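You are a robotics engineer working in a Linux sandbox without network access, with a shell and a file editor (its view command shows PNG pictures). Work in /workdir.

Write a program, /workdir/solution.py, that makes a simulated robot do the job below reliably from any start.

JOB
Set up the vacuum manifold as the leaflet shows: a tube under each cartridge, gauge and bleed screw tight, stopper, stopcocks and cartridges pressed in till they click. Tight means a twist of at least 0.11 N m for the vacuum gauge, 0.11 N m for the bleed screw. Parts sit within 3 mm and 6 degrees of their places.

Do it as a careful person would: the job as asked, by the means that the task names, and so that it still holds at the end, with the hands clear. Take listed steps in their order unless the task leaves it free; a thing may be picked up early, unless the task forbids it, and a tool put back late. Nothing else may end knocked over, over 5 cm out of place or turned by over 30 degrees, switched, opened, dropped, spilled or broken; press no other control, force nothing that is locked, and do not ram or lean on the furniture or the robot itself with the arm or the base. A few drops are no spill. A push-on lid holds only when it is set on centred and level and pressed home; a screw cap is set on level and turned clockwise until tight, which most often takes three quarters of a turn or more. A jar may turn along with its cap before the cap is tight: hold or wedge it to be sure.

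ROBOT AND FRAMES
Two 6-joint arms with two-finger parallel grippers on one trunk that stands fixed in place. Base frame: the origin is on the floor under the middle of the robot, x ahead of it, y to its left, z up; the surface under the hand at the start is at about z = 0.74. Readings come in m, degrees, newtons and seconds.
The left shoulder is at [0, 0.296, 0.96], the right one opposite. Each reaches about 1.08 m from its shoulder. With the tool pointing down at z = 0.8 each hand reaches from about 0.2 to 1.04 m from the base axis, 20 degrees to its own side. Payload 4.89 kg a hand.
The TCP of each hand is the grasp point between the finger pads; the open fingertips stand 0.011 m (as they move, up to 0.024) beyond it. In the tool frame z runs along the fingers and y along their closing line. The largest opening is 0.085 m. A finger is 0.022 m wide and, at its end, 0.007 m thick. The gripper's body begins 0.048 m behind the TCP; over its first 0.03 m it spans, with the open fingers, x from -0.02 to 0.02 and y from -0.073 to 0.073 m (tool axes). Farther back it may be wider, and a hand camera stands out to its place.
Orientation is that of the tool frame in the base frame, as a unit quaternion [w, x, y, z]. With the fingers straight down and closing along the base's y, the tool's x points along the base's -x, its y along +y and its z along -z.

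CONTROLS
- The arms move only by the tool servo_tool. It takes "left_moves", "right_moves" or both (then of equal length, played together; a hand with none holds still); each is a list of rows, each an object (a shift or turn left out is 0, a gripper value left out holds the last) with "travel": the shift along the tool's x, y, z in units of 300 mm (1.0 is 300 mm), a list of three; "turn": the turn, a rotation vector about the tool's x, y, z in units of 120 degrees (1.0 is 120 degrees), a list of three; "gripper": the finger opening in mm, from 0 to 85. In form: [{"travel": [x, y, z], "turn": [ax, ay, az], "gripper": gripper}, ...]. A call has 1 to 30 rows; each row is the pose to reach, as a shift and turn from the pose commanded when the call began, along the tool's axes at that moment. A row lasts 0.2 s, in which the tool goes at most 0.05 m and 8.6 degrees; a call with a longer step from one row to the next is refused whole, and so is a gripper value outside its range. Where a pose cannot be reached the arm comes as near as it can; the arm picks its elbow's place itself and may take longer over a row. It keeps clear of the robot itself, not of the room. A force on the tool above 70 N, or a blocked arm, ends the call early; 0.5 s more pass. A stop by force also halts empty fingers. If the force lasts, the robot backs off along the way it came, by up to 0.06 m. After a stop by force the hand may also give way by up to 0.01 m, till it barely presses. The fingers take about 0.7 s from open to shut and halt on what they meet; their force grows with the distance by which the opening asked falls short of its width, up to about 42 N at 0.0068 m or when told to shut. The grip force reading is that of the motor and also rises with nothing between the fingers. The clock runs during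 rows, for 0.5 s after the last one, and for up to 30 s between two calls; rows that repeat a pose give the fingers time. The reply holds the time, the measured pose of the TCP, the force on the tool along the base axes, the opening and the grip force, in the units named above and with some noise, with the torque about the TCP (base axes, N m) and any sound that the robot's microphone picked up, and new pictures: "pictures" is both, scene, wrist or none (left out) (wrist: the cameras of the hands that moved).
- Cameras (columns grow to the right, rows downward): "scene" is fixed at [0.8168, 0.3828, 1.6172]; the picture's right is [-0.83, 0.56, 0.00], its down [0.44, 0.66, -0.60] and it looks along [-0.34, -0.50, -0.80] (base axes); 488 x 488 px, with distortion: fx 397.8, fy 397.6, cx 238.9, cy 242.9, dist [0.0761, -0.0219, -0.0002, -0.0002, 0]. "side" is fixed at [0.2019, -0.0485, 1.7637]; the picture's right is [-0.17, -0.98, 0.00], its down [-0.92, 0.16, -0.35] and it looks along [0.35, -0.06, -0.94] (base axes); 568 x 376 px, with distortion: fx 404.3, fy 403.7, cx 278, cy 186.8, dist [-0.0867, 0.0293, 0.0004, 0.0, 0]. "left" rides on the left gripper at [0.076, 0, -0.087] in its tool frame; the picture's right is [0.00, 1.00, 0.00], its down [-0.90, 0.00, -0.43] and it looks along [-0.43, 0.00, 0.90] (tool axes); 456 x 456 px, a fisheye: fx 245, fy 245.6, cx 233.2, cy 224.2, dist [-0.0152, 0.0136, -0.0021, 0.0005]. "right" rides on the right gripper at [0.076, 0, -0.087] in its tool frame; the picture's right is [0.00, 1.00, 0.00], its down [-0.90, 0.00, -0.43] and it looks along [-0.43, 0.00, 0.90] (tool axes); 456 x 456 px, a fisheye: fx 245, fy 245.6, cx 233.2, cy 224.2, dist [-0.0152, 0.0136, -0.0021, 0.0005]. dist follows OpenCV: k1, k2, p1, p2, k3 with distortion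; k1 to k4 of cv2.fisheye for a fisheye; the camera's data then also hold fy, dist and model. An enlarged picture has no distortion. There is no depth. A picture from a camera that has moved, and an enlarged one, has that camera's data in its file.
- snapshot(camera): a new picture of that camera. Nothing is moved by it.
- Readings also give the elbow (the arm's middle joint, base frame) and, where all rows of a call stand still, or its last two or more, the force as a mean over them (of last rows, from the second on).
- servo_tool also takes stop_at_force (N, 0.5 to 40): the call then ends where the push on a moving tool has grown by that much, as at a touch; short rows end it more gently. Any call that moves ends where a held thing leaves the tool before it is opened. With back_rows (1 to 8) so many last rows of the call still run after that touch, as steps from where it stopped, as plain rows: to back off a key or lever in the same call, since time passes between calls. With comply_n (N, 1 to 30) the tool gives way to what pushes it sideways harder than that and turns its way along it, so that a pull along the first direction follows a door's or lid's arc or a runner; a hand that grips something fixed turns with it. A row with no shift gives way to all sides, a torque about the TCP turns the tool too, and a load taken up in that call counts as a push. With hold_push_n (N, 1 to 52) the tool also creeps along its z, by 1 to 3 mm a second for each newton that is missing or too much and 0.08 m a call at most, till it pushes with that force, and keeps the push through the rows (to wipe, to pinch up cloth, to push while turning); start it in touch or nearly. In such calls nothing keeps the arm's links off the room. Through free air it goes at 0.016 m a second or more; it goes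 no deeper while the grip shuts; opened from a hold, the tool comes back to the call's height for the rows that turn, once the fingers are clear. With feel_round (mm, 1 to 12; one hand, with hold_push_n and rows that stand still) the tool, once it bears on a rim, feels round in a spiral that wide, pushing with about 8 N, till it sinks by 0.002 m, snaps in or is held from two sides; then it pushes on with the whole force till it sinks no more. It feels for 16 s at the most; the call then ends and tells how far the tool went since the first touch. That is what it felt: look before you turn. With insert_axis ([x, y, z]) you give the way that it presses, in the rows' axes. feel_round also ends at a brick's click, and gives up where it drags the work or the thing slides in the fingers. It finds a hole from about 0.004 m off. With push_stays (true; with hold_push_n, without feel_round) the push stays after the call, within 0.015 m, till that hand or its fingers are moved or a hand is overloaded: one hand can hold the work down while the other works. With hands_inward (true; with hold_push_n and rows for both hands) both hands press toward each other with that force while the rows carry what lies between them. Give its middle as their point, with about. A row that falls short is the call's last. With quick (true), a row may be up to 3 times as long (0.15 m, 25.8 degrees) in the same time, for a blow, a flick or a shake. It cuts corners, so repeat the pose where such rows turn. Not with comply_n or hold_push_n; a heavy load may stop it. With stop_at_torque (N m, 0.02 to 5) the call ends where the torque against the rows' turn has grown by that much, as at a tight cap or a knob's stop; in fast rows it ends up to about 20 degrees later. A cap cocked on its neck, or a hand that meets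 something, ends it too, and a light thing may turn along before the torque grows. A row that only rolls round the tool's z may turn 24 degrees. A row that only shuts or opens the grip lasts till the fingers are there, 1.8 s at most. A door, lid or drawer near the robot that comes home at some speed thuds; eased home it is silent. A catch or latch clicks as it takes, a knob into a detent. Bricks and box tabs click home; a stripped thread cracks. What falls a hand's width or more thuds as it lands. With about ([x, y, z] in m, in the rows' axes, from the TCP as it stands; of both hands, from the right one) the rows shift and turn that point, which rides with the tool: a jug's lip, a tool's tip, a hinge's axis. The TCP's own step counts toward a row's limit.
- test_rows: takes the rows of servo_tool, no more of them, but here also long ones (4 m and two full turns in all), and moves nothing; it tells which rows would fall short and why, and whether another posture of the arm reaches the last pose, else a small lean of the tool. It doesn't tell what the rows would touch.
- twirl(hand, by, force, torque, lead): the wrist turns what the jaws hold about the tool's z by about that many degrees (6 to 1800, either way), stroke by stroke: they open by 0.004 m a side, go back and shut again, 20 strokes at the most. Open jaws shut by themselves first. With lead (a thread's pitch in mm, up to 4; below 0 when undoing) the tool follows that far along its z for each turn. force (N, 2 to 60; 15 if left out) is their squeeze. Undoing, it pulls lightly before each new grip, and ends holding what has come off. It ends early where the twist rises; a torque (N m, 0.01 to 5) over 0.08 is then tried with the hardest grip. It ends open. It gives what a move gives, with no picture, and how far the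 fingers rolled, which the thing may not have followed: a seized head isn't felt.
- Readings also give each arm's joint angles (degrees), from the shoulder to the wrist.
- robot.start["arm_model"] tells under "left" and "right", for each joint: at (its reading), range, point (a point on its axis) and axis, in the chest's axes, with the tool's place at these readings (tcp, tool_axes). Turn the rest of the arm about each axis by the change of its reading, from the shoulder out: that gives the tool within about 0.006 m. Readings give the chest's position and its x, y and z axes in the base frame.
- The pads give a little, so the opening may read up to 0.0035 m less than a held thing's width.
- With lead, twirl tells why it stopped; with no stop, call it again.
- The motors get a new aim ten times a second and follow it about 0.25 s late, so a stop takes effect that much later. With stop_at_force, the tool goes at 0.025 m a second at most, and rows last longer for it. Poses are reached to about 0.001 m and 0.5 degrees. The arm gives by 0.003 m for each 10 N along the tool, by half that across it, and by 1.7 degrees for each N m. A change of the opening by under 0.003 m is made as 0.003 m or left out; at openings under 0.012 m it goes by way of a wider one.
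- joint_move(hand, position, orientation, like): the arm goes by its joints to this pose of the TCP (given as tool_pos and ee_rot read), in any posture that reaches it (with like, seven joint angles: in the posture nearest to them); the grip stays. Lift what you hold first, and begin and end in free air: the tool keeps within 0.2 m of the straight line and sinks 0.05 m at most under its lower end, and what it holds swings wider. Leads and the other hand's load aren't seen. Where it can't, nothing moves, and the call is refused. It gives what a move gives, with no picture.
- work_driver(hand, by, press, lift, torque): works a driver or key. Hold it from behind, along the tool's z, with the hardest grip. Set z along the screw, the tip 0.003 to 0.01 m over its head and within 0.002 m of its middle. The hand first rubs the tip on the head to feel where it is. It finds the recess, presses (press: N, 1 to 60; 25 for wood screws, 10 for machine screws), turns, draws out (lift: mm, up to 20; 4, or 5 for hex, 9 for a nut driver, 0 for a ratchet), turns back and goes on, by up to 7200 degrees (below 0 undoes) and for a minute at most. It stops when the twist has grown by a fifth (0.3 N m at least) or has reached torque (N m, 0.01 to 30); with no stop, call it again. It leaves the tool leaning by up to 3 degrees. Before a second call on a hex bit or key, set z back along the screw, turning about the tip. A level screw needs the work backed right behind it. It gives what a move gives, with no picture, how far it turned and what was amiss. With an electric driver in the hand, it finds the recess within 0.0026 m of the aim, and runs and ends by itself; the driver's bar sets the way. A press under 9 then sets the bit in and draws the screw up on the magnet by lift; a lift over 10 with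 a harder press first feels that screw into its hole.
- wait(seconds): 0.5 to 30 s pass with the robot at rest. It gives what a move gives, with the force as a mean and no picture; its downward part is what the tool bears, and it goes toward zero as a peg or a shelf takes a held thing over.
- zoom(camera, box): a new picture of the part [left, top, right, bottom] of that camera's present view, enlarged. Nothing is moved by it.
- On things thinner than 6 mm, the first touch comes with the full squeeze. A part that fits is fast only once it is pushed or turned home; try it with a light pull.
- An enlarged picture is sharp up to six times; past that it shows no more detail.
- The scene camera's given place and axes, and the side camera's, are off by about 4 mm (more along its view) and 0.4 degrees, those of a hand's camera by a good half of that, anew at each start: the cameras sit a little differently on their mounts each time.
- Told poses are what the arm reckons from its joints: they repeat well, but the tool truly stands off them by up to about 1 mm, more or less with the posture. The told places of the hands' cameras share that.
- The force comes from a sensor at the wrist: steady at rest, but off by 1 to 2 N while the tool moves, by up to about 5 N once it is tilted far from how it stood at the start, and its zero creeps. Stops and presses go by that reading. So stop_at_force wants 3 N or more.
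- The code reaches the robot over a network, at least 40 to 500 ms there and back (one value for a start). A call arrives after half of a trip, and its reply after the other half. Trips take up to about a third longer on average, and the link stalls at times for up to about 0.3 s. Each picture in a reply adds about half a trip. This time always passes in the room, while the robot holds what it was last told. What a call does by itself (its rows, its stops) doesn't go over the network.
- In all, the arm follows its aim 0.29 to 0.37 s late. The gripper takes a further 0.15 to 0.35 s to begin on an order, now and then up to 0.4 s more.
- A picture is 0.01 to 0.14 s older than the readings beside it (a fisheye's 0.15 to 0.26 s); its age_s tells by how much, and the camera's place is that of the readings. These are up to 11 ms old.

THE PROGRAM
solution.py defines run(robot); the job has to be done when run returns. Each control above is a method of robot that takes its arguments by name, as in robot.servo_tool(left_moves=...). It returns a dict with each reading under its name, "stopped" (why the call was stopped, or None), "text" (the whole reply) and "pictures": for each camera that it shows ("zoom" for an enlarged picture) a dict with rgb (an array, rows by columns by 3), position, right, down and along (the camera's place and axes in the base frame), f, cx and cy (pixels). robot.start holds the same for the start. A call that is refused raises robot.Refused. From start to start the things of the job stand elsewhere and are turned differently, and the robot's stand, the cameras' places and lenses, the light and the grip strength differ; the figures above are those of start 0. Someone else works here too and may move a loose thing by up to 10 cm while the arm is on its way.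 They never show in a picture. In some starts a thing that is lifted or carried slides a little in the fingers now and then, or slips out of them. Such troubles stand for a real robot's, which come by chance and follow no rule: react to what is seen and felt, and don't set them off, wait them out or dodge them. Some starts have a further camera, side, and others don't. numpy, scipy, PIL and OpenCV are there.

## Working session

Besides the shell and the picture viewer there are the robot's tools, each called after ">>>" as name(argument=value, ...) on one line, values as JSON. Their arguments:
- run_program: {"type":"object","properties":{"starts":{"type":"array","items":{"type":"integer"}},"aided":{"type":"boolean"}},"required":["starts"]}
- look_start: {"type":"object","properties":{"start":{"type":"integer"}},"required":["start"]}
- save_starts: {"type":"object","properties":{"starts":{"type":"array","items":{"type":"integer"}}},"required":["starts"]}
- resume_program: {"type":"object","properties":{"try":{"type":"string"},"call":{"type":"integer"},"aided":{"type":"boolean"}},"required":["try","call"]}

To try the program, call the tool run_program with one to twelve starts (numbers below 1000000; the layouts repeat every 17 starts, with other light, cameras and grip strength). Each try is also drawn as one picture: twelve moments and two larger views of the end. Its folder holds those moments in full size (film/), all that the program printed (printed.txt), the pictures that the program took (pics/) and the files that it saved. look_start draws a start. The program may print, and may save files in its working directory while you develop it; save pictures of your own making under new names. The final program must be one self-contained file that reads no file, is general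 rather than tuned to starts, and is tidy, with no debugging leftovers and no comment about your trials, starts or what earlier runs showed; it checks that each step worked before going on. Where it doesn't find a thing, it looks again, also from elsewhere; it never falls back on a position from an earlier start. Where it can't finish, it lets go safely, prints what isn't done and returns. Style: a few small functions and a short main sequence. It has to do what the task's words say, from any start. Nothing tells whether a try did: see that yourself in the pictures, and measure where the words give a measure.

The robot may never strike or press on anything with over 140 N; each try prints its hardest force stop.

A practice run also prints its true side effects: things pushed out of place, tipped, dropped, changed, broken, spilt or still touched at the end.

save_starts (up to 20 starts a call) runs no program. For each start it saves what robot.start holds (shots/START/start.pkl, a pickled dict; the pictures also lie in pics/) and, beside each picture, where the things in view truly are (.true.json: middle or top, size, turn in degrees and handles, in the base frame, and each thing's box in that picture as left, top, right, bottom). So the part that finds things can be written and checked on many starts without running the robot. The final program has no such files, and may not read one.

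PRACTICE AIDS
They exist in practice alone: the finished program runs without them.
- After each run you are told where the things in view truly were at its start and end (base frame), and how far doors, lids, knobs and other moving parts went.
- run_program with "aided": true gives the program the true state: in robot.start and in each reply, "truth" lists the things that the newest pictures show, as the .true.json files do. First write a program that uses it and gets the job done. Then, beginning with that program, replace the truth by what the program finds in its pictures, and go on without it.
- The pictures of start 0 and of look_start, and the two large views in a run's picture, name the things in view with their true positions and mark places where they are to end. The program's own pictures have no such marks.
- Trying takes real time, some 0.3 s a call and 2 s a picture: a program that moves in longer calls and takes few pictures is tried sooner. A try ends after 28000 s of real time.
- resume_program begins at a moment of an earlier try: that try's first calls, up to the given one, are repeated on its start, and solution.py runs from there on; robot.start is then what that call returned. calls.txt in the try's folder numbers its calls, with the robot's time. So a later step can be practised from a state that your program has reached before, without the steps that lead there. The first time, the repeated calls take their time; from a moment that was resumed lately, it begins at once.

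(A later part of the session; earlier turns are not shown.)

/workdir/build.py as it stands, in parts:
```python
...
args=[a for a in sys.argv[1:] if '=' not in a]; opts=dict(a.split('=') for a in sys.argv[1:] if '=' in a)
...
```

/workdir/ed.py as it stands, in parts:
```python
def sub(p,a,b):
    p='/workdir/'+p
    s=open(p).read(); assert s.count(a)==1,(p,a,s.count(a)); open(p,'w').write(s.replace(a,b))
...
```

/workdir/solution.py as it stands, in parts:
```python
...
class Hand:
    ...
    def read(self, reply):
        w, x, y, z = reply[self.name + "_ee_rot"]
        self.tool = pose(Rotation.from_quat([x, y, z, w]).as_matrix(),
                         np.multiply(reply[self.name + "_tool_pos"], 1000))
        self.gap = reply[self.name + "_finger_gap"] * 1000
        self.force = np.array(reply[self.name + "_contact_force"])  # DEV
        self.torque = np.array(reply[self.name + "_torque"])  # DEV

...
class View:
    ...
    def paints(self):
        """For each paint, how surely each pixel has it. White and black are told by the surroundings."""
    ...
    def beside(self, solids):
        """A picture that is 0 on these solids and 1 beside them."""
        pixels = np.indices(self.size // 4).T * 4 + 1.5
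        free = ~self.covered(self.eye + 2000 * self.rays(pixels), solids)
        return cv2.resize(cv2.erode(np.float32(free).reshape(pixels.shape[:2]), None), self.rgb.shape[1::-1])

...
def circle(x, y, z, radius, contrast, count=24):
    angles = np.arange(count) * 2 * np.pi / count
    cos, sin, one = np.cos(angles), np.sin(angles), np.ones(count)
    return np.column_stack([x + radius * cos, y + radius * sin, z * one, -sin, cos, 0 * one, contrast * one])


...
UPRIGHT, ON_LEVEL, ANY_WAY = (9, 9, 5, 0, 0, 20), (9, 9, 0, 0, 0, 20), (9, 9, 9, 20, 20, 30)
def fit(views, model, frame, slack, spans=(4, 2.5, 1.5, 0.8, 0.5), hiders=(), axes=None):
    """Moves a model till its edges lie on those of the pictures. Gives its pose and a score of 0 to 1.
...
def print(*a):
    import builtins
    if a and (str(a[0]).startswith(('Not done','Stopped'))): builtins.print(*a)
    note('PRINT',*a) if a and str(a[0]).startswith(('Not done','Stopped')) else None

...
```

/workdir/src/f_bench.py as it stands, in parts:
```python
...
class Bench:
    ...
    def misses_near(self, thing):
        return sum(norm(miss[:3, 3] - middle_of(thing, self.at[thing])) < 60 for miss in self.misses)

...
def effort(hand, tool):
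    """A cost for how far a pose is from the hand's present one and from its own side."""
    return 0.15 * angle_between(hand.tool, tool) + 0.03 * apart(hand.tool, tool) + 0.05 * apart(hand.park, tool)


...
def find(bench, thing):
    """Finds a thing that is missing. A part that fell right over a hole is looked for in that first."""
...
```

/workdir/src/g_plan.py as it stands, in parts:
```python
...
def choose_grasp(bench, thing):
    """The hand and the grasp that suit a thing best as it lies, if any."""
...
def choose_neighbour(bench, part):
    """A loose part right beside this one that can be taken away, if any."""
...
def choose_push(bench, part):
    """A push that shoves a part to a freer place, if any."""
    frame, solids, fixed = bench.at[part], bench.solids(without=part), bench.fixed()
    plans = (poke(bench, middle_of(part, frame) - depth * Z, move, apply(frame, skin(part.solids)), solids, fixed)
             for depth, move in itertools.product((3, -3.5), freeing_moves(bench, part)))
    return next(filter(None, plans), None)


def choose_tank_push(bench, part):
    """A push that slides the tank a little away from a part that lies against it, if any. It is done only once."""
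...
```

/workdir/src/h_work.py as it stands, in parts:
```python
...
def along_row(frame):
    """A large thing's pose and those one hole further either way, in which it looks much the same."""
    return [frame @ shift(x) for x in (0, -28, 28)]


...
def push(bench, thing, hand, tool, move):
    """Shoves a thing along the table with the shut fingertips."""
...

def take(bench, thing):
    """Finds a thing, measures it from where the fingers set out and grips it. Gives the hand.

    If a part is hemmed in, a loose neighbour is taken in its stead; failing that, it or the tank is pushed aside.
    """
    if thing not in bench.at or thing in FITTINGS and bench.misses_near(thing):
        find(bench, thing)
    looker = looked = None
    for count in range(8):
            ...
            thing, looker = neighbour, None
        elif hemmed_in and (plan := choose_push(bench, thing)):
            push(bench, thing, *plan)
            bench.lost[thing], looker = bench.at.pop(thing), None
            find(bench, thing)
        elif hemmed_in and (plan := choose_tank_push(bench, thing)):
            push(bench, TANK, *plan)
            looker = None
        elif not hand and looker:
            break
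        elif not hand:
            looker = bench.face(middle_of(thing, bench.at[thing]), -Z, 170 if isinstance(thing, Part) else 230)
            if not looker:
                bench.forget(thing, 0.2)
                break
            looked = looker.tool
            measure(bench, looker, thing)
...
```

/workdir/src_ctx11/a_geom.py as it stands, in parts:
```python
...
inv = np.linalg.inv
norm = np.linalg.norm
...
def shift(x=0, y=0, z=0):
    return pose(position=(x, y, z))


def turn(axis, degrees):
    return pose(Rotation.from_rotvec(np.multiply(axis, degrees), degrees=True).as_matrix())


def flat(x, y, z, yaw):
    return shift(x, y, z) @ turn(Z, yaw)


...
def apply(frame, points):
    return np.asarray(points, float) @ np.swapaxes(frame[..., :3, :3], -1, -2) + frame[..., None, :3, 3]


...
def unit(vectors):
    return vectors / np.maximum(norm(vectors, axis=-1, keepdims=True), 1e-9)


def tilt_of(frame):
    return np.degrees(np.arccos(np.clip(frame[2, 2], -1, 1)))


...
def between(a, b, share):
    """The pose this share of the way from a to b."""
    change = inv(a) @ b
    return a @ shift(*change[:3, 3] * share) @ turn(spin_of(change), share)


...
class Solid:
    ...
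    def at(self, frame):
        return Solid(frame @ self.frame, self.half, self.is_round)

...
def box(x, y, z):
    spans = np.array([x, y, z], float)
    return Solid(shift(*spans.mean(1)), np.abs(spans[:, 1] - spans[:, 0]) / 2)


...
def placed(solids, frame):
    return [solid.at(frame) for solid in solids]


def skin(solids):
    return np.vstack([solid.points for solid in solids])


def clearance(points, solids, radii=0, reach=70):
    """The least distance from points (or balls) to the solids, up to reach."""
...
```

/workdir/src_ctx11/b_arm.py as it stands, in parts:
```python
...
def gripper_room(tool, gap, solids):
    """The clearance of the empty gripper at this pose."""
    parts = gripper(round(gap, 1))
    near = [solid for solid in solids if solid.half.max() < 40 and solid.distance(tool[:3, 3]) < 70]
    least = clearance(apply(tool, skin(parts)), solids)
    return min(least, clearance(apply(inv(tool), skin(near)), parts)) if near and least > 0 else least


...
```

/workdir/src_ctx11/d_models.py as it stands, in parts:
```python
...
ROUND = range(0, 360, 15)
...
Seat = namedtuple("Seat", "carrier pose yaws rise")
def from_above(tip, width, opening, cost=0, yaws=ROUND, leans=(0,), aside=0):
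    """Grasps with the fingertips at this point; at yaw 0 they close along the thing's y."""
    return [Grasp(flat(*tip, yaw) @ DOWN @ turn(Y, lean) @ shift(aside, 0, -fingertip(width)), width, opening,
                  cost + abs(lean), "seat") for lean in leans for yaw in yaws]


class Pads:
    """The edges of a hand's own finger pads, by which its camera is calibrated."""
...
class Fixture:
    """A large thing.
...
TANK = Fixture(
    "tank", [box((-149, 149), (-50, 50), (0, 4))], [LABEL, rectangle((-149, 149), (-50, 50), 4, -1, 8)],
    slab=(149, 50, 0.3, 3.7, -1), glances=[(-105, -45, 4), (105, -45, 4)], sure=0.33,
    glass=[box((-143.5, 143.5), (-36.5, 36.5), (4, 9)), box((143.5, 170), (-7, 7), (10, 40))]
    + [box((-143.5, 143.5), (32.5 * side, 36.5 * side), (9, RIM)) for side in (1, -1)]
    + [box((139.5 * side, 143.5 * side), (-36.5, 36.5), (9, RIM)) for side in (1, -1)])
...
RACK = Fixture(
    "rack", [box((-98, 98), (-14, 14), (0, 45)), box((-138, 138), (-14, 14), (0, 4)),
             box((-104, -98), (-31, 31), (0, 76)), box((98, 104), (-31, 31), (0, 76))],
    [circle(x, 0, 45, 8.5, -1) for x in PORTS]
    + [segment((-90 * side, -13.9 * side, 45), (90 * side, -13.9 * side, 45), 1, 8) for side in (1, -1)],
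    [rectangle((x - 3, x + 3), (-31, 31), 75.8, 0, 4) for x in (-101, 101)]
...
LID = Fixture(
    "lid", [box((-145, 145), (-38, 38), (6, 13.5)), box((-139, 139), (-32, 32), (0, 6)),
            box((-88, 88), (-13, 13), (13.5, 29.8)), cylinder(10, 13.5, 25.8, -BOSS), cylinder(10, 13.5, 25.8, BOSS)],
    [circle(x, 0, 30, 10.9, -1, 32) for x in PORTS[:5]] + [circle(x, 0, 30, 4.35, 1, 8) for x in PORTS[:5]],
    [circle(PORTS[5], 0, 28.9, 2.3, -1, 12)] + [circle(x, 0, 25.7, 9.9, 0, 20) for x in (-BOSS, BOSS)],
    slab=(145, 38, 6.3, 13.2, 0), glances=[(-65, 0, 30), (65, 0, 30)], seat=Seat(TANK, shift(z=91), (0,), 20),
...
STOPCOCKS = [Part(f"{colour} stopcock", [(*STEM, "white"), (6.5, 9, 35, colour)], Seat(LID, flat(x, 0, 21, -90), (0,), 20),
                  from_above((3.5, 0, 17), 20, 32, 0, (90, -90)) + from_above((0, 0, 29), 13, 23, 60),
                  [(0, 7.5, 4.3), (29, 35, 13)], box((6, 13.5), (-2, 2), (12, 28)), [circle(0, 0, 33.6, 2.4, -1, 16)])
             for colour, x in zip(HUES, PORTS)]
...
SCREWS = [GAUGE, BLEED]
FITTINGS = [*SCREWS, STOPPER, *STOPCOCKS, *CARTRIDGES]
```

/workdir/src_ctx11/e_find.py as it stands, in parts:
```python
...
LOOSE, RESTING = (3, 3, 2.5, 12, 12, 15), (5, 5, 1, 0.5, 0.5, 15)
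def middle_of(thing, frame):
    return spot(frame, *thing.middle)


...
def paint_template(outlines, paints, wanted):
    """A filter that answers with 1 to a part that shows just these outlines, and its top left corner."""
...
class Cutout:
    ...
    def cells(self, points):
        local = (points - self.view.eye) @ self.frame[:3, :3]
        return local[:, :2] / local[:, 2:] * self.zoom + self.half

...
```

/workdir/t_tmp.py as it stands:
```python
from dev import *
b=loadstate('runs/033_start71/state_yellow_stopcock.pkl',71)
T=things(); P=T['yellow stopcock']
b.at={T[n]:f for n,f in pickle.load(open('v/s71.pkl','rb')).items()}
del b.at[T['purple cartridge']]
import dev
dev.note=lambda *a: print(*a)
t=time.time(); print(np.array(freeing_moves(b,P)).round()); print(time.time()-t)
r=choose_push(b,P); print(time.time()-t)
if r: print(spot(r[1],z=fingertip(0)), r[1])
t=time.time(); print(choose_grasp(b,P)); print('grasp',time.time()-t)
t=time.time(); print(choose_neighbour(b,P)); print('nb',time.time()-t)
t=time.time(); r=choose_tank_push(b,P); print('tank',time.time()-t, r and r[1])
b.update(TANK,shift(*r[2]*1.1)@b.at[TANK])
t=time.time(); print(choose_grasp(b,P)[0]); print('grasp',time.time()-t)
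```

```bash
cd /workdir && cp -r src src_ctx11b && python3 build.py final && python3 -c "import solution" && grep -n "note(\|show(\|keep(\|trace(\|brief(\|delta(\|checkpoint\|DEV\|open(\|pickle" solution.py; python3 -m pyflakes solution.py 2>&1 | head; python3 - <<'EOF'
import re,ast,collections
s=open('/workdir/solution.py').read()
t=ast.parse(s)
names=collections.Counter(re.findall(r'[A-Za-z_]\w*',s))
for n in ast.walk(t):
    if isinstance(n,(ast.FunctionDef,ast.ClassDef)) and names[n.name]<2: print('unused def',n.name)
    if isinstance(n,ast.Attribute) and isinstance(n.ctx,ast.Store):
        if not any(isinstance(m,ast.Attribute) and m.attr==n.attr and isinstance(m.ctx,ast.Load) for m in ast.walk(t)): print('attr never read',n.attr,n.lineno)
for n in t.body:
    if isinstance(n,ast.Assign):
        for x in ast.walk(n.targets[0]):
            if isinstance(x,ast.Name) and names[x.id]<2: print('unused const',x.id)
for f in ast.walk(t):
    if isinstance(f,ast.FunctionDef):
        st={x.id for x in ast.walk(f) if isinstance(x,ast.Name) and isinstance(x.ctx,ast.Store)}|{a.arg for a in f.args.args}
        ld={x.id for x in ast.walk(f) if isinstance(x,ast.Name) and isinstance(x.ctx,ast.Load)}
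        u=st-ld-{'_','self'}
        if u: print('unused local',f.name,u)
print(max(len(l) for l in s.splitlines()), sum(len(l)>120 for l in s.splitlines()))
print(sorted(((f.end_lineno-f.lineno+1,f.name) for f in ast.walk(t) if isinstance(f,ast.FunctionDef)),reverse=True)[:12])
EOF
cat src/c_see.py src/e_find.py
```

```text
1916 lines
python3.13: No module named pyflakes
unused def run
unused local edges {'frame'}
139 26
[(42, 'take'), (36, 'choose_grasp'), (28, 'meeting'), (24, 'carry_to_seat'), (23, 'sight_by_edges'), (22, 'shape'), (22, 'search'), (22, 'measure_edges'), (22, 'fit_held'), (21, 'install'), (20, 'set_down'), (20, 'fit')]
# ---------------------------------------------------------------- pictures and edge fitting

HUES = {"red": 0, "yellow": 45, "green": 135, "blue": 222, "purple": 272}


class View:
    """An enlarged picture with the place of its camera."""

    def __init__(self, picture, hand, distance):
        axes = np.column_stack([picture[name] for name in ("right", "down", "along")])
        self.eye = spot(hand.tool, *hand.eye)
        self.frame = pose(Rotation.from_matrix(axes).as_matrix(), self.eye)
        self.told = pose(self.frame[:3, :3], np.multiply(picture["position"], 1000))  # DEV
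        self.hand, self.distance = hand, distance
        self.hand_solids = placed(gripper(round(hand.gap)), hand.tool)[:10]
        self.focal, self.middle = picture["f"], np.array([picture["cx"], picture["cy"]])
        self.rgb = cv2.GaussianBlur(picture["rgb"].astype(np.float32), (0, 0), 0.8)
        self.size = np.array(self.rgb.shape[1::-1])
        keep(self, picture)  # DEV

    def project(self, points):
        local = (points - self.eye) @ self.frame[:3, :3]
        return self.middle + self.focal * local[..., :2] / np.maximum(local[..., 2:], 1)

    def rays(self, pixels):
        slopes = (np.reshape(pixels, (-1, 2)) - self.middle) / self.focal
        return unit(np.column_stack([slopes, np.ones(len(slopes))]) @ self.frame[:3, :3].T)

    def on_level(self, pixels, height):
        rays = self.rays(pixels)
        return self.eye + rays * ((height - self.eye[2]) / np.minimum(rays[:, 2:], -1e-3))

    def shows(self, points, margin=2):
        pixels = self.project(points)
        return np.all((pixels >= margin) & (pixels < self.size - 1 - margin), axis=-1)

    def sample(self, image, points):
        pixels = self.project(points).astype(np.float32)
        return cv2.remap(image, pixels[..., 0], pixels[..., 1], cv2.INTER_LINEAR, borderMode=cv2.BORDER_REPLICATE)

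    def paints(self):
        """For each paint, how surely each pixel has it. White and black are told by the surroundings."""
        balanced = self.rgb / np.median(self.rgb[::4, ::4], axis=(0, 1))
        hue = cv2.cvtColor(balanced, cv2.COLOR_RGB2HSV)[..., 0]
        vivid = np.clip((np.ptp(balanced, axis=2) / (balanced.max(2) + 0.15) - 0.27) / 0.14, 0, 1)
        maps = {name: vivid * (np.abs((hue - middle + 180) % 360 - 180) < 25) for name, middle in HUES.items()}
        grey = np.log(balanced.mean(2) + 0.1)
        window = int(min(11 * self.focal / self.distance, 41))
        grey -= cv2.resize(ndimage.median_filter(grey[4::8, 4::8], window), grey.shape[::-1])
        maps["white"] = np.clip(grey / 0.22, 0, 1) * (1 - vivid)
        maps["black"] = np.clip((-grey - 0.2) / 0.45, 0, 1) * (1 - vivid) * self.beside(self.hand_solids)
        return maps

    def covered(self, points, solids):
        """Which of the points lie behind these solids."""
        return np.any([np.zeros(len(points), bool), *(solid.hides(points, self.eye) for solid in solids)], axis=0)

    def sees(self, points, hiders):
        seen = self.shows(points)
        seen[seen] = ~self.covered(points[seen], [*hiders, *self.hand_solids])
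        return seen

    def beside(self, solids):
        """A picture that is 0 on these solids and 1 beside them."""
        pixels = np.indices(self.size // 4).T * 4 + 1.5
        free = ~self.covered(self.eye + 2000 * self.rays(pixels), solids)
        return cv2.resize(cv2.erode(np.float32(free).reshape(pixels.shape[:2]), None), self.rgb.shape[1::-1])

    def hit(self, pixel, solids):
        """The point of the solids that a pixel shows."""
        ray, point = self.rays(pixel)[0], self.eye
        for _ in range(25):
            point = point + ray * clearance([point], solids, reach=100)
        return point


# An edge is a row of point, tangent and contrast: 1 where the left side, seen from above, is the
# brighter one, -1 where it is the darker one, 0 where it may be either.

def circle(x, y, z, radius, contrast, count=24):
    angles = np.arange(count) * 2 * np.pi / count
    cos, sin, one = np.cos(angles), np.sin(angles), np.ones(count)
    return np.column_stack([x + radius * cos, y + radius * sin, z * one, -sin, cos, 0 * one, contrast * one])


def segment(start, end, contrast, spacing=5):
    length = norm(np.subtract(end, start))
    count = max(2, int(length / spacing))
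    points = np.add(start, np.outer((np.arange(count) + 0.5) / count, np.subtract(end, start)))
    return np.column_stack([points, np.tile([*np.subtract(end, start) / length, contrast], (count, 1))])


def rectangle(x, y, z, contrast, spacing=5):
    corners = [(x[0], y[0], z), (x[1], y[0], z), (x[1], y[1], z), (x[0], y[1], z)]
    return np.vstack([segment(a, b, contrast, spacing) for a, b in zip(corners, corners[1:] + corners[:1])])


def measure_edges(view, edges, frame, span, hiders=()):
    """Looks across each edge for its place: points, normals, offsets and strengths (0 to 1)."""
    points, tangents = apply(frame, edges[:, :3]), edges[:, 3:6] @ frame[:3, :3].T
    seen = view.sees(points, hiders)
    points, tangents, contrast = points[seen], tangents[seen], edges[seen, 6:]
    if not len(points):
        return points, points, np.zeros(0), np.zeros(0)
    normals = unit(np.cross(points - view.eye, tangents))
    pixel = norm(frame[:3, 3] - view.eye) / view.focal
    reach = max(span, 1.5 * pixel)
    step = max(0.5 * pixel, reach / 12)
    offsets = np.arange(-int(reach / step) - 4, int(reach / step) + 5) * step
    profiles = view.sample(view.rgb, points[:, None] + normals[:, None] * offsets[:, None])
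    slopes = ndimage.gaussian_filter1d(profiles, 1.2, axis=1, order=1) * max(1, 1.3 * pixel / step)
    rise = np.sqrt((slopes ** 2).mean(2)) * ((contrast == 0) | (contrast * slopes.sum(2) < 0))
    peaks = (rise >= np.roll(rise, 1, 1)) & (rise >= np.roll(rise, -1, 1)) & (np.abs(offsets) <= reach)
    strength = peaks * rise / (rise + 0.025 * (profiles.mean(2) + 25))
    best = np.clip(np.argmax(strength * (1 - 0.4 * (offsets / reach) ** 2), axis=1), 1, len(offsets) - 2)
    rows = np.arange(len(points))
    left, top, right = (rise[rows, best + k] for k in (-1, 0, 1))
    fine = np.clip((right - left) / np.maximum(2 * (2 * top - left - right), 1e-9), -0.5, 0.5)
    return points, normals, offsets[best] + fine * step, strength[rows, best]


def robust_solve(matrix, offsets, strengths, scale, stiffness, pull=0):
    solution = np.zeros(matrix.shape[1])
    for width in (2 * scale, scale, scale, scale / 2):
        weighted = matrix.T * (strengths / (1 + ((offsets - matrix @ solution) / width) ** 2)) ** 2
        solution = np.linalg.solve(weighted @ matrix + np.diag(stiffness), weighted @ offsets + pull)
    return solution


def motion_rows(frame, points, normals):
    """How far each edge moves for a small shift (mm) and turn (degrees) of the frame in its own axes."""
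    arms, normals = apply(inv(frame), points), normals @ frame[:3, :3]
    return np.column_stack([normals, np.radians(np.cross(arms, normals))])


def nudged(frame, step):
    return frame @ shift(*step[:3]) @ turn(step[3:], 1)


# How far a pose may be off, in mm along its axes and degrees about them.
UPRIGHT, ON_LEVEL, ANY_WAY = (9, 9, 5, 0, 0, 20), (9, 9, 0, 0, 0, 20), (9, 9, 9, 20, 20, 30)


def fit(views, model, frame, slack, spans=(4, 2.5, 1.5, 0.8, 0.5), hiders=(), axes=None):
    """Moves a model till its edges lie on those of the pictures. Gives its pose and a score of 0 to 1.

    The slack counts in the given axes. A round part may also seem a little thicker or thinner than it is.
    """
    axes = frame if axes is None else axes
    offset = inv(axes) @ frame
    stiffness, moved = (0.4 / np.maximum([*slack, 0.3 * isinstance(model, Part)], 1e-4)) ** 2, np.zeros(7)
    for span in spans:
        found = [measure_edges(view, model.edges(view, frame), frame, span, hiders) for view in views]
        points, normals, offsets, strengths = (np.concatenate(column) for column in zip(*found))
        if len(points) < 12:
            return frame, 0
        swell = np.sum(unit(apply(inv(frame), points) * (1, 1, 0)) * (normals @ frame[:3, :3]), axis=1)
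        matrix = np.column_stack([motion_rows(axes, points, normals), swell])
        step = robust_solve(matrix, offsets, strengths, max(span / 2, 0.3), stiffness, -stiffness * moved)
        axes, moved = nudged(axes, step[:6]), moved + (*step[:6], 0)
        frame = axes @ offset
    fit.swell = step[6]  # DEV
    pixel = max(norm(frame[:3, 3] - view.eye) / view.focal for view in views)
    return frame, np.mean(strengths / (1 + ((offsets - matrix @ step) / max(0.3, 0.8 * pixel)) ** 4))


def search(view, model, frames, cell=1.5):
    """Slides a model about from each of these poses over a picture laid flat. Gives the poses found, best first."""
    height = spot(frames[0], *model.middle)[2]
    corners = view.on_level(np.array([(0, 0), (1, 0), (0, 1), (1, 1)]) * view.size, height)[:, :2]
    low = np.maximum(corners.min(0), view.eye[:2] - 400)
    shape = [fft.next_fast_len(int(n)) for n in (np.minimum(corners.max(0), view.eye[:2] + 400) - low) / cell + 1]
    grid = np.dstack([*(np.indices(shape) * cell + low[:, None, None]), np.full(shape, height)])
    flatten = cv2.GaussianBlur(np.log(view.sample(view.rgb, grid) + 25).mean(2), (0, 0), 0.7)
    slope = np.gradient(flatten, axis=0) + 1j * np.gradient(flatten, axis=1)
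    field = fft.fft2(slope / (np.abs(slope) + 0.04) * view.shows(grid, 4))
    found = []
    for frame in frames:
        marks = np.vstack([model.middle, model.marks[:, :3]])
        places = view.on_level(view.project(apply(frame, marks)), height)[:, :2]
        cells = np.rint((places[1:] - places[0]) / cell).astype(int) % shape
        stamp = np.zeros(shape, np.complex64)
        np.add.at(stamp, tuple(cells.T), model.marks[:, 3:6] @ frame[:2, :3].T @ (1j, -1) * model.marks[:, 6])
        scores = fft.ifft2(field * fft.fft2(stamp).conj()).real
        middle = spot(frame, *model.middle)
        peak = view.on_level(view.project(grid[np.unravel_index(scores.argmax(), shape)]), middle[2])[0]
        found.append((scores.max(), shift(*peak - middle) @ frame))
    return [frame for _, frame in sorted(found, key=lambda item: -item[0])]
# ---------------------------------------------------------------- finding things in a picture

LOOSE, RESTING = (3, 3, 2.5, 12, 12, 15), (5, 5, 1, 0.5, 0.5, 15)


def middle_of(thing, frame):
    return spot(frame, *thing.middle)


def lowest_of(thing, frame):
    return apply(frame, skin(thing.solids))[:, 2].min()


def sight_fixture(view, fixture, level):
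    """The score and pose of a large thing that stands on this level, if it is wholly in view."""
    def shown(frame):
        return view.shows(apply(frame, fixture.marks[:, :3])).mean()

    centre, middle = shift(*fixture.marks[:, :3].mean(0)), view.on_level(view.middle, level)[0]
    guesses = search(view, fixture, [flat(*middle, yaw) for yaw in range(0, 360, 4)])[:3]
    guesses += [guesses[0] @ centre @ turn(Z, 180) @ inv(centre)] + [guesses[0] @ shift(x) for x in (-38, -28, 28, 38)]
    best = 0, guesses[0]
    for guess in guesses:
        if shown(guess) > 0.6:
            frame, score = fit([view], fixture, guess, ON_LEVEL, (5, 4, 2.5))
            frame, score = fit([view], fixture, frame, UPRIGHT, (2.5, 1.5, 1))
            frame = flat(*view.on_level(view.project(frame[:3, 3]), level)[0], yaw_of(frame))
            best = max(best, (score, frame), key=lambda item: item[0])
    return best if shown(best[1]) > 0.9 else (0, None)


def sight_fallen(view, fixture, dropped):
    """The score and pose of a large thing that fell from this pose and may lie askew on something."""
    x, y, _ = middle_of(fixture, dropped)
    frames = [flat(x, y, TABLE + fixture.middle[2] + height, yaw_of(dropped) + yaw) @ turn(Y, pitch)
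              @ shift(*-fixture.middle) for height in (50, 0, 25, 75, 100) for yaw in range(-48, 49, 4)
              for pitch in range(-20, 21, 10)]
    fits = []
    for guess, roll in itertools.product(search(view, fixture, frames, 2)[:8], (0, 15, -15, 30, -30, 45, -45)):
        axes = guess @ shift(*fixture.middle) @ turn(X, roll)
        fits.append(fit([view], fixture, axes @ shift(*-fixture.middle), ANY_WAY, (7, 5, 4, 3, 2, 1.5, 1), axes=axes))
    frame, score = max(fits, key=lambda item: item[1])
    return score, frame


def blobs(view, paint, solids):
    """The points where patches of this paint lie on the solids."""
    least_width, least_area, most_area = (9, 350, 3600) if paint == "white" else (3, 25, 4000)
    _, labels = cv2.connectedComponents(np.uint8(view.paints[paint] > 0.55))
    depth = cv2.distanceTransform(np.uint8(labels > 0), cv2.DIST_L2, 3)
    points = []
    for label in np.unique(labels[depth > 1.5]):
        patch = labels == label
        point = view.hit(np.argwhere(patch).mean(0)[::-1], solids)
        pixel = norm(point - view.eye) / view.focal
        if 2 * depth[patch].max() * pixel > least_width and least_area < patch.sum() * pixel ** 2 < most_area:
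            points.append(point)
    return points


def dark_spots(view, solids, known):
    """The points of the solids that look black beside the known things, the darkest first."""
    size = 4 * view.focal / view.distance
    dark = cv2.GaussianBlur(view.paints["black"] * view.beside(known), (0, 0), size)
    peaks = np.argwhere((dark == ndimage.maximum_filter(dark, int(5 * size))) & (dark > 0.35))
    return [view.hit(peak[::-1], solids) for peak in sorted(peaks, key=lambda peak: -dark[tuple(peak)])[:40]]


@functools.cache
def attitudes(part):
    """The ways a part may stand, lie or lean, and whether each is one of rest on the table."""
    finned = bool(part.fin)
    ways = [(turn(Z, yaw) @ turn(Y, tilt), True) for tilt in (0, 180) for yaw in range(0, 360, 30 if finned else 360)]
    ways += [(turn(Z, yaw) @ turn(Y, part.lie) @ turn(Z, roll), True)
             for yaw in range(0, 360, 10) for roll in ((70, -70) if finned else (0,))]
    return ways + [(turn(Z, yaw) @ turn(Y, tilt) @ turn(Z, roll), False) for tilt in (25, 50, 72, 102, 125)
                   for yaw in range(0, 360, 15) for roll in ((90, 180, -90) if finned else (0,))]


def paint_template(outlines, paints, wanted):
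    """A filter that answers with 1 to a part that shows just these outlines, and its top left corner."""
    corner = np.floor(np.vstack(outlines).min(0)).astype(int) - 3
    labels = np.zeros((np.vstack(outlines).max(0) - corner + 4).astype(int)[::-1], np.uint8)
    for outline, paint in zip(outlines, paints):
        hull = cv2.convexHull(np.int32((outline - corner) * 8))
        cv2.fillConvexPoly(labels, hull, wanted.index(paint) + 1 if paint in wanted else 0, shift=3)
    layers, total = [], 1e-9
    for index, paint in enumerate(wanted, 1):
        inside = np.float32(labels == index)
        ring = cv2.dilate(inside, np.ones((3, 3), np.uint8), iterations=2) - inside
        weight = np.sqrt(inside.sum()) * (0.6 if paint == "white" else 1)
        layers.append(weight * (inside / (inside.sum() + 1e-6) - 0.7 * ring / (ring.sum() + 1e-6)))
        total += weight
    return np.float32(np.dstack(layers) / max(total, 8)), corner


def best_guess(view, part, guesses):
    """Fits a part from the best few guesses that differ. Gives the best score and pose."""
    guesses.sort(key=lambda guess: -guess[0])
    found = []
    for match, middle, spin, at_rest in guesses:
        if match < max(0.3, guesses[0][0] - 0.15) or len(found) == 5:
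            break
        if all(spin[:3, 2] @ other[:3, 2] < 0.9 or part.fin and spin[:3, 0] @ other[:3, 0] < 0.5 or at_rest > rested
               for _, _, other, rested in found):
            frame, score = fit([view], part, shift(*middle) @ spin @ shift(*-part.middle), RESTING if at_rest else LOOSE,
                               (3, 2, 1.2, 0.8), axes=shift(*middle))
            found.append(((match + score + 0.04 * at_rest) / 2, frame, spin, at_rest))
    return max(found, key=lambda item: item[0], default=(0, None))[:2]


def poses_at(view, part, point):
    """Yields a part's attitudes with its middle in line with a point that it rests near."""
    shell = skin(part.solids) - part.middle
    for spin, at_rest in attitudes(part):
        in_hole = STEM[2] * (spin[2, 2] > 0.99 and point[2] > TABLE + 8)
        yield view.on_level(view.project(point), point[2] - in_hole - apply(spin, shell)[:, 2].min())[0], spin, at_rest


class Cutout:
    """A square of a picture round a point, as seen square on, in cells of a given size."""

    def __init__(self, view, point, reach, cell):
        self.view, self.half, self.zoom = view, int(reach / cell), norm(point - view.eye) / cell
        self.frame = frame_along(point - view.eye, view.frame[:3, 0], view.eye)
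        self.grid = self.points(np.indices((2 * self.half,) * 2).T)

    def points(self, cells):
        return apply(self.frame, np.insert(cells - self.half + 0.0, 2, self.zoom, axis=-1))

    def cells(self, points):
        local = (points - self.view.eye) @ self.frame[:3, :3]
        return local[:, :2] / local[:, 2:] * self.zoom + self.half

    def of(self, image):
        cut = self.view.sample(cv2.GaussianBlur(image, (0, 0), 0.4 * self.view.focal / self.zoom), self.grid)
        return (cut.T * self.view.shows(self.grid, 0).T).T

    def match(self, maps, template, corner, height):
        """How well a template matches at best, and where the point then is at this height."""
        if max(template.shape) > len(maps):
            return 0, None
        _, score, _, place = cv2.minMaxLoc(cv2.matchTemplate(maps, template, cv2.TM_CCORR))
        return score, self.view.on_level(self.view.project(self.points(place - corner[None] + self.half)), height)[0]


def sight_by_paint(view, part, point):
    """The score and pose of a small part that rests near this point."""
    wanted = sorted(set(part.paints) & set(view.paints))
    cutout = Cutout(view, point, 0.8 * part.length + 27, 1.25)
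    maps = cutout.of(np.dstack([view.paints[paint] for paint in wanted]))
    guesses = []
    for middle, spin, at_rest in poses_at(view, part, point):
        shells = [middle + apply(spin, solid.points - part.middle) for solid in part.solids]
        order = np.argsort([-norm(shell.mean(0) - view.eye) for shell in shells])
        template, corner = paint_template([cutout.cells(shells[i]) for i in order], [part.paints[i] for i in order], wanted)
        match, middle = cutout.match(maps, template, corner, middle[2])
        guesses.append((match + 0.04 * at_rest, middle, spin, at_rest))
    return best_guess(view, part, guesses)


def sight_by_edges(view, part, point):
    """The score and pose of a black part near this point. Its sharp edges tell it from a shadow."""
    cutout = Cutout(view, point, 35, 0.36)
    grey = np.log(cutout.of(view.rgb) + 25)
    fine = cv2.GaussianBlur(grey, (0, 0), 0.7) - cv2.GaussianBlur(grey, (0, 0), 3)
    field = ((np.gradient(fine, axis=1) + 1j * np.gradient(fine, axis=0)) ** 2).mean(2)
    field *= (cutout.of(view.beside(view.hand_solids)) > 0.99) / (np.abs(field) + 0.006 ** 2)
    dark = cutout.of(np.minimum(3 * view.paints["black"], 1) - 2 * sum(view.paints[hue] for hue in HUES))
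    maps = cv2.GaussianBlur(np.float32(np.dstack([field.real, field.imag, dark])), (0, 0), 1)
    guesses = []
    for middle, spin, at_rest in poses_at(view, part, point):
        if at_rest:
            frame = shift(*middle) @ spin @ shift(*-part.middle)
            edges = part.edges(view, frame)
            starts, ends = (cutout.cells(apply(frame, edges[:, :3] + step * edges[:, 3:6])) for step in (0, 0.1))
            inside, corner = paint_template([cutout.cells(apply(frame, solid.points)) for solid in part.solids],
                                            part.paints, ["black"])
            lines = np.zeros(inside.shape[:2], np.complex64)
            np.add.at(lines, tuple(np.rint(starts - corner).astype(int).T[::-1]), -(unit(ends - starts) @ (1, 1j)) ** 2 / len(edges))
            template = np.dstack([lines.real, lines.imag, 0.35 * np.maximum(inside, 0)])
            match, middle = cutout.match(maps, template, corner, middle[2])
            guesses.append((match - 0.05 * abs(spin[2, 2]), middle, spin, at_rest))
    return best_guess(view, part, guesses)


def sight_part(view, part, point):
    return (sight_by_edges if part is STOPPER else sight_by_paint)(view, part, point)
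```

```bash
cd /workdir && N=1 ./lg 033_start85 "===== red cartridge" 30 190; awk 'length>120 && !/# DEV/ {print FILENAME":"FNR": "$0}' src/*.py
```

```text
## ===== red cartridge call 449 t 1180.60
## plan red cartridge right seat w 15.50 less 0 room 34.29 (452.7 -362.3 767.1 -103.6 138.7)
## measure red cartridge 0.53 4 (439.8 -418.7 744.5 77.2 84.1) was (438.7 -419.8 745.5 77.5 86.3)
## plan red cartridge right seat w 15.50 less 0 room 35.39 (453.3 -362.0 768.4 -103.2 140.9)
## carrier lid 0.85 (616.9 -15.4 830.4 -91.3 0.0) d[-0.3 1.1 -0.1 | -0.0 -0.0 0.0] rival 0.73
## held red cartridge 0.46 0.46 d[0.4 -0.0 -0.3 | -0.0 -0.7 0.0] gap 15.50
## touch red cartridge 8.15
## pressed red cartridge 18 7.95 False
## touch red cartridge 8.25
## pressed red cartridge 18 8.05 False
## touch red cartridge 8.05
## pressed red cartridge 18 7.75 False
## touch red cartridge 8.15
## pressed red cartridge 18 7.85 False
## touch red cartridge 8.15
## pressed red cartridge 18 7.85 False
## touch red cartridge -0.25
## pressed red cartridge 18 -0.55 False
## pressed red cartridge 18 -0.55 False
## pressed red cartridge 26 -0.75 False
## touch None -4.91
## pressed top red cartridge -4.91 False
## TROUBLE the red cartridge did not click
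## plan red cartridge right seat w 15.50 less 0 room 25.83 (616.9 40.1 935.8 -106.3 135.0)
## measure red cartridge 0.32 43 (624.0 73.8 884.7 -108.7 87.5) was (620.5 52.5 877.4 73.7 0.0)
## TROUBLE the red cartridge is not where it was
## plan red cartridge right seat w 15.50 less 0 room 70.00 (342.4 -256.9 789.1 -132.8 175.5)
## measure red cartridge 0.65 43 (357.8 -270.2 747.5 -167.3 87.1) was (318.7 -284.0 741.4 45.9 49.4)
## plan red cartridge right pass w 15.50 less 0 room 70.00 (339.9 -274.2 767.7 -167.2 162.1)
## measure red cartridge 0.62 4 (358.0 -270.3 747.8 -167.4 87.1) was (357.8 -270.2 747.5 -167.3 87.1)
src/a_geom.py:120:             square, cross, radial = ((a[:, :2] * b[:, :2]).sum(1) for a, b in ((way, way), (start, way), (start, start)))
src/b_arm.py:204:         yield from ([self.park], [self.park, over[1]], [over[0], self.park], [over[0], self.park, over[1]], [level[0], self.park])
src/d_models.py:77:     return Fixture("tube stand", [box((-99, 99), (-25, 25), (0, 32))], marks, more, slab=(99, 25, 0.3, 31.7, 0), sure=0.42)
src/d_models.py:91:      for x in np.delete(PORTS, 3) for side in (1, -1)] + [circle(70, -45, 4, 2.75, 1, 16), circle(70, -45, 4, 1.25, -1, 12)],
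src/d_models.py:150:                                         for radius, low, high, _ in sections for z in (high - 0.15, low + 0.15)[:1 + (high - low > 1.5)])])
src/d_models.py:172:               Seat(RACK, shift(x, 0, 4.5), ROUND, 95), from_above((0, 0, 55), 16, 28) + from_above((0, 0, 64), 16, 28, 40),
src/d_models.py:184:                from_above((0, 0, 13), 13, 25) + from_above((0, 0, 18), 13, 25, 40), [(0, 7.5, 4.3), (9, 25, 13)], sure=0.5)
src/d_models.py:185: STOPCOCKS = [Part(f"{colour} stopcock", [(*STEM, "white"), (6.5, 9, 35, colour)], Seat(LID, flat(x, 0, 21, -90), (0,), 20),
src/d_models.py:192:                    from_above((0, 0, 37), 15.5, 29, leans=(-45,), aside=-6) + from_above((0, 0, 44), 15.5, 27, 20, leans=(-45,), aside=1),
src/e_find.py:106:             frame, score = fit([view], part, shift(*middle) @ spin @ shift(*-part.middle), RESTING if at_rest else LOOSE,
src/e_find.py:156:         template, corner = paint_template([cutout.cells(shells[i]) for i in order], [part.paints[i] for i in order], wanted)
src/e_find.py:180:             np.add.at(lines, tuple(np.rint(starts - corner).astype(int).T[::-1]), -(unit(ends - starts) @ (1, 1j)) ** 2 / len(edges))
src/f_bench.py:81:         for columns, direction in (((-150, 100), -Z), ((-300, -30, 230), (0.2, 0.3, -1)), ((-150, 100), (0.4, -0.3, -1))):
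src/f_bench.py:106:         frame, score = max((fit([view], Pads(), hand.tool @ shift(*guess), (9, 9, 9, 0, 0, 0), (4, 3, 2, 1.2, 0.8, 0.5, 0.4))
src/f_bench.py:107:                             for guess in itertools.product((0, -4, 4), (0, -4, 4), (0, -6, 6))), key=lambda item: item[1])
src/f_bench.py:136:     known += [solid for fixture, marks in LOOKALIKES.items() if fixture in bench.at for solid in placed(marks, bench.at[fixture])]
src/g_plan.py:49:         sides = [grasp._replace(pose=spin @ grasp.pose) for spin in (turn(Z, up + roll) for roll in rolls) for grasp in sides]
src/g_plan.py:191:         if (clearance(apply(inv(tool), points - 9 * way), pads) < -1.2 and clearance(apply(tool, skin(pads)), solids) > 1.2
src/g_plan.py:193:             options += [(grasp.cost + effort(hand, tool) + 30 * abs(tool[:3, 0] @ way), hand, tool) for hand in bench.hands]
src/g_plan.py:218:     if (0 < abs(beside[axis]) - walls[axis] < 45 and all(norm(place - middle_of(TANK, frame)) > 30 for place in bench.shoves)
src/h_work.py:27:         yield [(guess, UPRIGHT, 0.05) for guess in along_row(frame)] + [(frame, ANY_WAY, 0)] * bool(tilt_of(frame) > 0.1)
src/h_work.py:43:     """The score of a fit, lessened where it puts a tube on something coloured, or a fitting out of sight or into the table."""
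src/h_work.py:85:     for swing, slide, spin in itertools.product(range(-36, 37, 12), (0, -4, 4, -9), (0, -18, 18) if thing in STOPCOCKS else (0,)):
src/h_work.py:87:         rival, score = fit(views, thing, moved @ inv(axes) @ frame, np.maximum(slack, (0, 0, 4, 12, 1, 1)), hiders=hiders, axes=moved)
src/h_work.py:296:     if isinstance(hand.thing, Part) and aside < 5 and abs(above) < (14 if hand.thing in SCREWS else 7) and tilt_of(frame) < 10:
src/h_work.py:361:         return (goal @ hand.held @ shift(near + side * back, 0, RIM - 9 + height) @ turn(Z, swing) @ turn(Y, -3.5 * side)
```

```bash
cd /workdir && python3 - <<'EOF'
from ed import *
sub('src/a_geom.py','''            square, cross, radial = ((a[:, :2] * b[:, :2]).sum(1) for a, b in ((way, way), (start, way), (start, start)))''',
'''            square, cross, radial = ((a * b)[:, :2].sum(1) for a, b in ((way, way), (start, way), (start, start)))''')
sub('src/b_arm.py','''        yield from ([self.park], [self.park, over[1]], [over[0], self.park], [over[0], self.park, over[1]], [level[0], self.park])''',
'''        park = self.park
        yield from ([park], [park, over[1]], [over[0], park], [over[0], park, over[1]], [level[0], park])''')
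sub('src/d_models.py','''    return Fixture("tube stand", [box((-99, 99), (-25, 25), (0, 32))], marks, more, slab=(99, 25, 0.3, 31.7, 0), sure=0.42)''',
'''    block = box((-99, 99), (-25, 25), (0, 32))
    return Fixture("tube stand", [block], marks, more, slab=(99, 25, 0.3, 31.7, 0), sure=0.42)''')
sub('src/d_models.py','''for side in (1, -1)] + [circle(70, -45, 4, 2.75, 1, 16), circle(70, -45, 4, 1.25, -1, 12)],
    sure=0.45)''','''for side in (1, -1)]
    + [circle(70, -45, 4, 2.75, 1, 16), circle(70, -45, 4, 1.25, -1, 12)], sure=0.45)''')
sub('src/d_models.py','''                                        for radius, low, high, _ in sections for z in (high - 0.15, low + 0.15)[:1 + (high - low > 1.5)])])''',
'''                                        for radius, low, high, _ in sections
                                        for z in (high - 0.15, low + 0.15)[:1 + (high - low > 1.5)])])''')
sub('src/d_models.py','''              Seat(RACK, shift(x, 0, 4.5), ROUND, 95), from_above((0, 0, 55), 16, 28) + from_above((0, 0, 64), 16, 28, 40),''',
'''              Seat(RACK, shift(x, 0, 4.5), ROUND, 95),
              from_above((0, 0, 55), 16, 28) + from_above((0, 0, 64), 16, 28, 40),''')
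sub('src/d_models.py','''from_above((0, 0, 18), 13, 25, 40), [(0, 7.5, 4.3), (9, 25, 13)], sure=0.5)''','''from_above((0, 0, 18), 13, 25, 40),
               [(0, 7.5, 4.3), (9, 25, 13)], sure=0.5)''')
sub('src/d_models.py','''(6.5, 9, 35, colour)], Seat(LID, flat(x, 0, 21, -90), (0,), 20),''','''(6.5, 9, 35, colour)],
                  Seat(LID, flat(x, 0, 21, -90), (0,), 20),''')
sub('src/d_models.py','''aside=-6) + from_above((0, 0, 44)''','''aside=-6)
                   + from_above((0, 0, 44)''')
sub('src/e_find.py','''            frame, score = fit([view], part, shift(*middle) @ spin @ shift(*-part.middle), RESTING if at_rest else LOOSE,
                               (3, 2, 1.2, 0.8), axes=shift(*middle))''','''            frame, score = fit([view], part, shift(*middle) @ spin @ shift(*-part.middle),
                               RESTING if at_rest else LOOSE, (3, 2, 1.2, 0.8), axes=shift(*middle))''')
sub('src/e_find.py','''        template, corner = paint_template([cutout.cells(shells[i]) for i in order], [part.paints[i] for i in order], wanted)''',
'''        outlines, paints = [cutout.cells(shells[i]) for i in order], [part.paints[i] for i in order]
        template, corner = paint_template(outlines, paints, wanted)''')
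sub('src/e_find.py','''            np.add.at(lines, tuple(np.rint(starts - corner).astype(int).T[::-1]), -(unit(ends - starts) @ (1, 1j)) ** 2 / len(edges))''',
'''            cells = tuple(np.rint(starts - corner).astype(int).T[::-1])
            np.add.at(lines, cells, -(unit(ends - starts) @ (1, 1j)) ** 2 / len(edges))''')
sub('src/f_bench.py','''((-300, -30, 230), (0.2, 0.3, -1)), ((-150, 100), (0.4, -0.3, -1))):''','''((-300, -30, 230), (0.2, 0.3, -1)),
                                   ((-150, 100), (0.4, -0.3, -1))):''')
sub('src/f_bench.py','''        frame, score = max((fit([view], Pads(), hand.tool @ shift(*guess), (9, 9, 9, 0, 0, 0), (4, 3, 2, 1.2, 0.8, 0.5, 0.4))
                            for guess in itertools.product((0, -4, 4), (0, -4, 4), (0, -6, 6))), key=lambda item: item[1])''',
'''        fits = [fit([view], Pads(), hand.tool @ shift(*guess), (9, 9, 9, 0, 0, 0), (4, 3, 2, 1.2, 0.8, 0.5, 0.4))
                for guess in itertools.product((0, -4, 4), (0, -4, 4), (0, -6, 6))]
        frame, score = max(fits, key=lambda item: item[1])''')
sub('src/f_bench.py','''if fixture in bench.at for solid in placed(marks, bench.at[fixture])]''','''if fixture in bench.at
              for solid in placed(marks, bench.at[fixture])]''')
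sub('src/g_plan.py','''        sides = [grasp._replace(pose=spin @ grasp.pose) for spin in (turn(Z, up + roll) for roll in rolls) for grasp in sides]''',
'''        spins = [turn(Z, up + roll) for roll in rolls]
        sides = [grasp._replace(pose=spin @ grasp.pose) for spin in spins for grasp in sides]''')
sub('src/g_plan.py','''        if (clearance(apply(inv(tool), points - 9 * way), pads) < -1.2 and clearance(apply(tool, skin(pads)), solids) > 1.2
                and gripper_room(tool, 0, solids) > 1.2):
            options += [(grasp.cost + effort(hand, tool) + 30 * abs(tool[:3, 0] @ way), hand, tool) for hand in bench.hands]''',
'''        meets = clearance(apply(inv(tool), points - 9 * way), pads) < -1.2
        if meets and clearance(apply(tool, skin(pads)), solids) > 1.2 and gripper_room(tool, 0, solids) > 1.2:
            cost = grasp.cost + 30 * abs(tool[:3, 0] @ way)
            options += [(cost + effort(hand, tool), hand, tool) for hand in bench.hands]''')
sub('src/g_plan.py','''    if (0 < abs(beside[axis]) - walls[axis] < 45 and all(norm(place - middle_of(TANK, frame)) > 30 for place in bench.shoves)
            and clearance(apply(frame, skin(TANK.solids)) + 25 * way, others) > 0):''','''    if (0 < abs(beside[axis]) - walls[axis] < 45 and clearance(apply(frame, skin(TANK.solids)) + 25 * way, others) > 0
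            and all(norm(place - middle_of(TANK, frame)) > 30 for place in bench.shoves)):''')
sub('src/h_work.py','''        yield [(guess, UPRIGHT, 0.05) for guess in along_row(frame)] + [(frame, ANY_WAY, 0)] * bool(tilt_of(frame) > 0.1)''',
'''        askew = [(frame, ANY_WAY, 0)] if tilt_of(frame) > 0.1 else []
        yield [(guess, UPRIGHT, 0.05) for guess in along_row(frame)] + askew''')
sub('src/h_work.py','''"""The score of a fit, lessened where it puts a tube on something coloured, or a fitting out of sight or into the table."""''',
'''"""The score of a fit, less where it puts a tube on a coloured thing, or a fitting out of sight or in the table."""''')
sub('src/h_work.py','''    for swing, slide, spin in itertools.product(range(-36, 37, 12), (0, -4, 4, -9), (0, -18, 18) if thing in STOPCOCKS else (0,)):''',
'''    spins, wider = (0, -18, 18) if thing in STOPCOCKS else (0,), np.maximum(slack, (0, 0, 4, 12, 1, 1))
    for swing, slide, spin in itertools.product(range(-36, 37, 12), (0, -4, 4, -9), spins):''')
sub('src/h_work.py','''np.maximum(slack, (0, 0, 4, 12, 1, 1)), hiders=hiders, axes=moved)''','''wider, hiders=hiders, axes=moved)''')
sub('src/h_work.py','''    if isinstance(hand.thing, Part) and aside < 5 and abs(above) < (14 if hand.thing in SCREWS else 7) and tilt_of(frame) < 10:''',
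'''    depth = 14 if hand.thing in SCREWS else 7
    if isinstance(hand.thing, Part) and aside < 5 and abs(above) < depth and tilt_of(frame) < 10:''')
sub('src/h_work.py','''RIM - 9 + height) @ turn(Z, swing) @ turn(Y, -3.5 * side)
                @ shift(-near) @ inv(hand.held))''','''RIM - 9 + height) @ turn(Z, swing)
                @ turn(Y, -3.5 * side) @ shift(-near) @ inv(hand.held))''')
between('src/h_work.py','def take(bench, thing):','        elif not hand and looker:','''def make_room(bench, part):
    """Frees a part that is hemmed in. Gives what to take next: a loose neighbour, the part after a push, or None."""
    if neighbour := choose_neighbour(bench, part):
        return neighbour
    if plan := choose_push(bench, part):
        push(bench, part, *plan)
        bench.lost[part] = bench.at.pop(part)
        find(bench, part)
    elif plan := choose_tank_push(bench, part):
        push(bench, TANK, *plan)
    return part if plan else None


def take(bench, thing):
    """Finds a thing, measures it from where the fingers set out and grips it or what is in its way. Gives the hand."""
    if thing not in bench.at or thing in FITTINGS and bench.misses_near(thing):
        find(bench, thing)
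    looker = looked = None
    for count in range(8):
        hand, grasp = choose_grasp(bench, thing)
        hemmed_in = (not hand or bench.misses_near(thing) > 2) and looker and isinstance(thing, Part)
        if hemmed_in and (freed := make_room(bench, thing)):
            thing, looker = freed, None
''')
EOF
awk 'length>120 && !/# DEV/ {print FILENAME":"FNR": "$0}' src/*.py; python3 build.py final && python3 -c "import solution" && timeout 200 python3 t_tmp.py | tail -7; cat t_reg2.py | head -30; sed -n '/^def make_room/,/^def lift/p' solution.py
```

```text
1936 lines
tank 0.34195899963378906 [[  -0.24    0.97   -0.09  713.84]
 [   0.91    0.26    0.33 -198.01]
 [   0.34    0.     -0.94  819.04]
 [   0.      0.      0.      1.  ]]
plan yellow stopcock right shift w 35 less 0 room 2.9637842596561796 (682.5 -193.4 767.4 yaw 90.5 tilt 178.1)
<dev.Hand object at 0x7f9020f68b90>
grasp 1.025233507156372
from dev import *
import re
for run in sys.argv[1:]:
    path='runs/'+run
    V=runviews(path); N=notes_by_view(path)
    st=pickle.load(open(path+'/state_rack.pkl','rb'))
    b=loadstate(path+'/state_rack.pkl')
    parts=[p for p in FITTINGS if p is not STOPPER]; b.at.pop(STOPPER,None)
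    k=0
    for v in V:
        if v.n>st['n'] or k>1: break
        old=[l for l in N.get(v.n,[]) if l.startswith('sight') and re.search('stopc|cart|gauge|bleed',l)]
        if not old: continue
        k+=1; t=time.time()
        new=[(p.name,s) for s,p,f in sightings(b,v,parts)]
        O={}
        for l in old:
            m=re.match(r'sight (.*?) (-?[0-9.]+) \(',l); O.setdefault(m[1],float(m[2]))
        Nw={}
        for n,s in new: Nw.setdefault(n,s)
        print(run,v.n,'%.0fs'%(time.time()-t),len(O),len(Nw),[(n,O.get(n),round(float(Nw.get(n,0)),2)) for n in {*O,*Nw} if abs(O.get(n,0)-Nw.get(n,0))>0.02])
def make_room(bench, part):
    """Frees a part that is hemmed in. Gives what to take next: a loose neighbour, the part after a push, or None."""
    if neighbour := choose_neighbour(bench, part):
        return neighbour
    if plan := choose_push(bench, part):
        push(bench, part, *plan)
        bench.lost[part] = bench.at.pop(part)
        find(bench, part)
    elif plan := choose_tank_push(bench, part):
        push(bench, TANK, *plan)
    return part if plan else None


def take(bench, thing):
    """Finds a thing, measures it from where the fingers set out and grips it or what is in its way. Gives the hand."""
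    if thing not in bench.at or thing in FITTINGS and bench.misses_near(thing):
        find(bench, thing)
    looker = looked = None
    for count in range(8):
        hand, grasp = choose_grasp(bench, thing)
        hemmed_in = (not hand or bench.misses_near(thing) > 2) and looker and isinstance(thing, Part)
        if hemmed_in and (freed := make_room(bench, thing)):
            thing, looker = freed, None
        elif not hand and looker:
            break
        elif not hand:
            looker = bench.face(middle_of(thing, bench.at[thing]), -Z, 170 if isinstance(thing, Part) else 230)
            if not looker:
                bench.forget(thing, 0.2)
                break
            looked = looker.tool
            measure(bench, looker, thing)
        else:
            hover = bench.at[thing] @ grasp.pose @ shift(z=-HOVER)
            there = hand is looker and apart(hover, looked) < 15 and angle_between(hover, looked) < 20
            if not there:
                approach(bench, hand, hover, grasp)
            if there or hand is looker and count > 3:
                close_on(bench, hand, thing, bench.at[thing], grasp)
                del bench.at[thing]
                bench.in_stand = [tube for tube in bench.in_stand if tube is not thing]
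                return hand
            measure(bench, hand, thing)
            looker, looked = hand, hover
    raise Trouble(f"no grasp reaches the {thing.name}")


def lift(hand):
```

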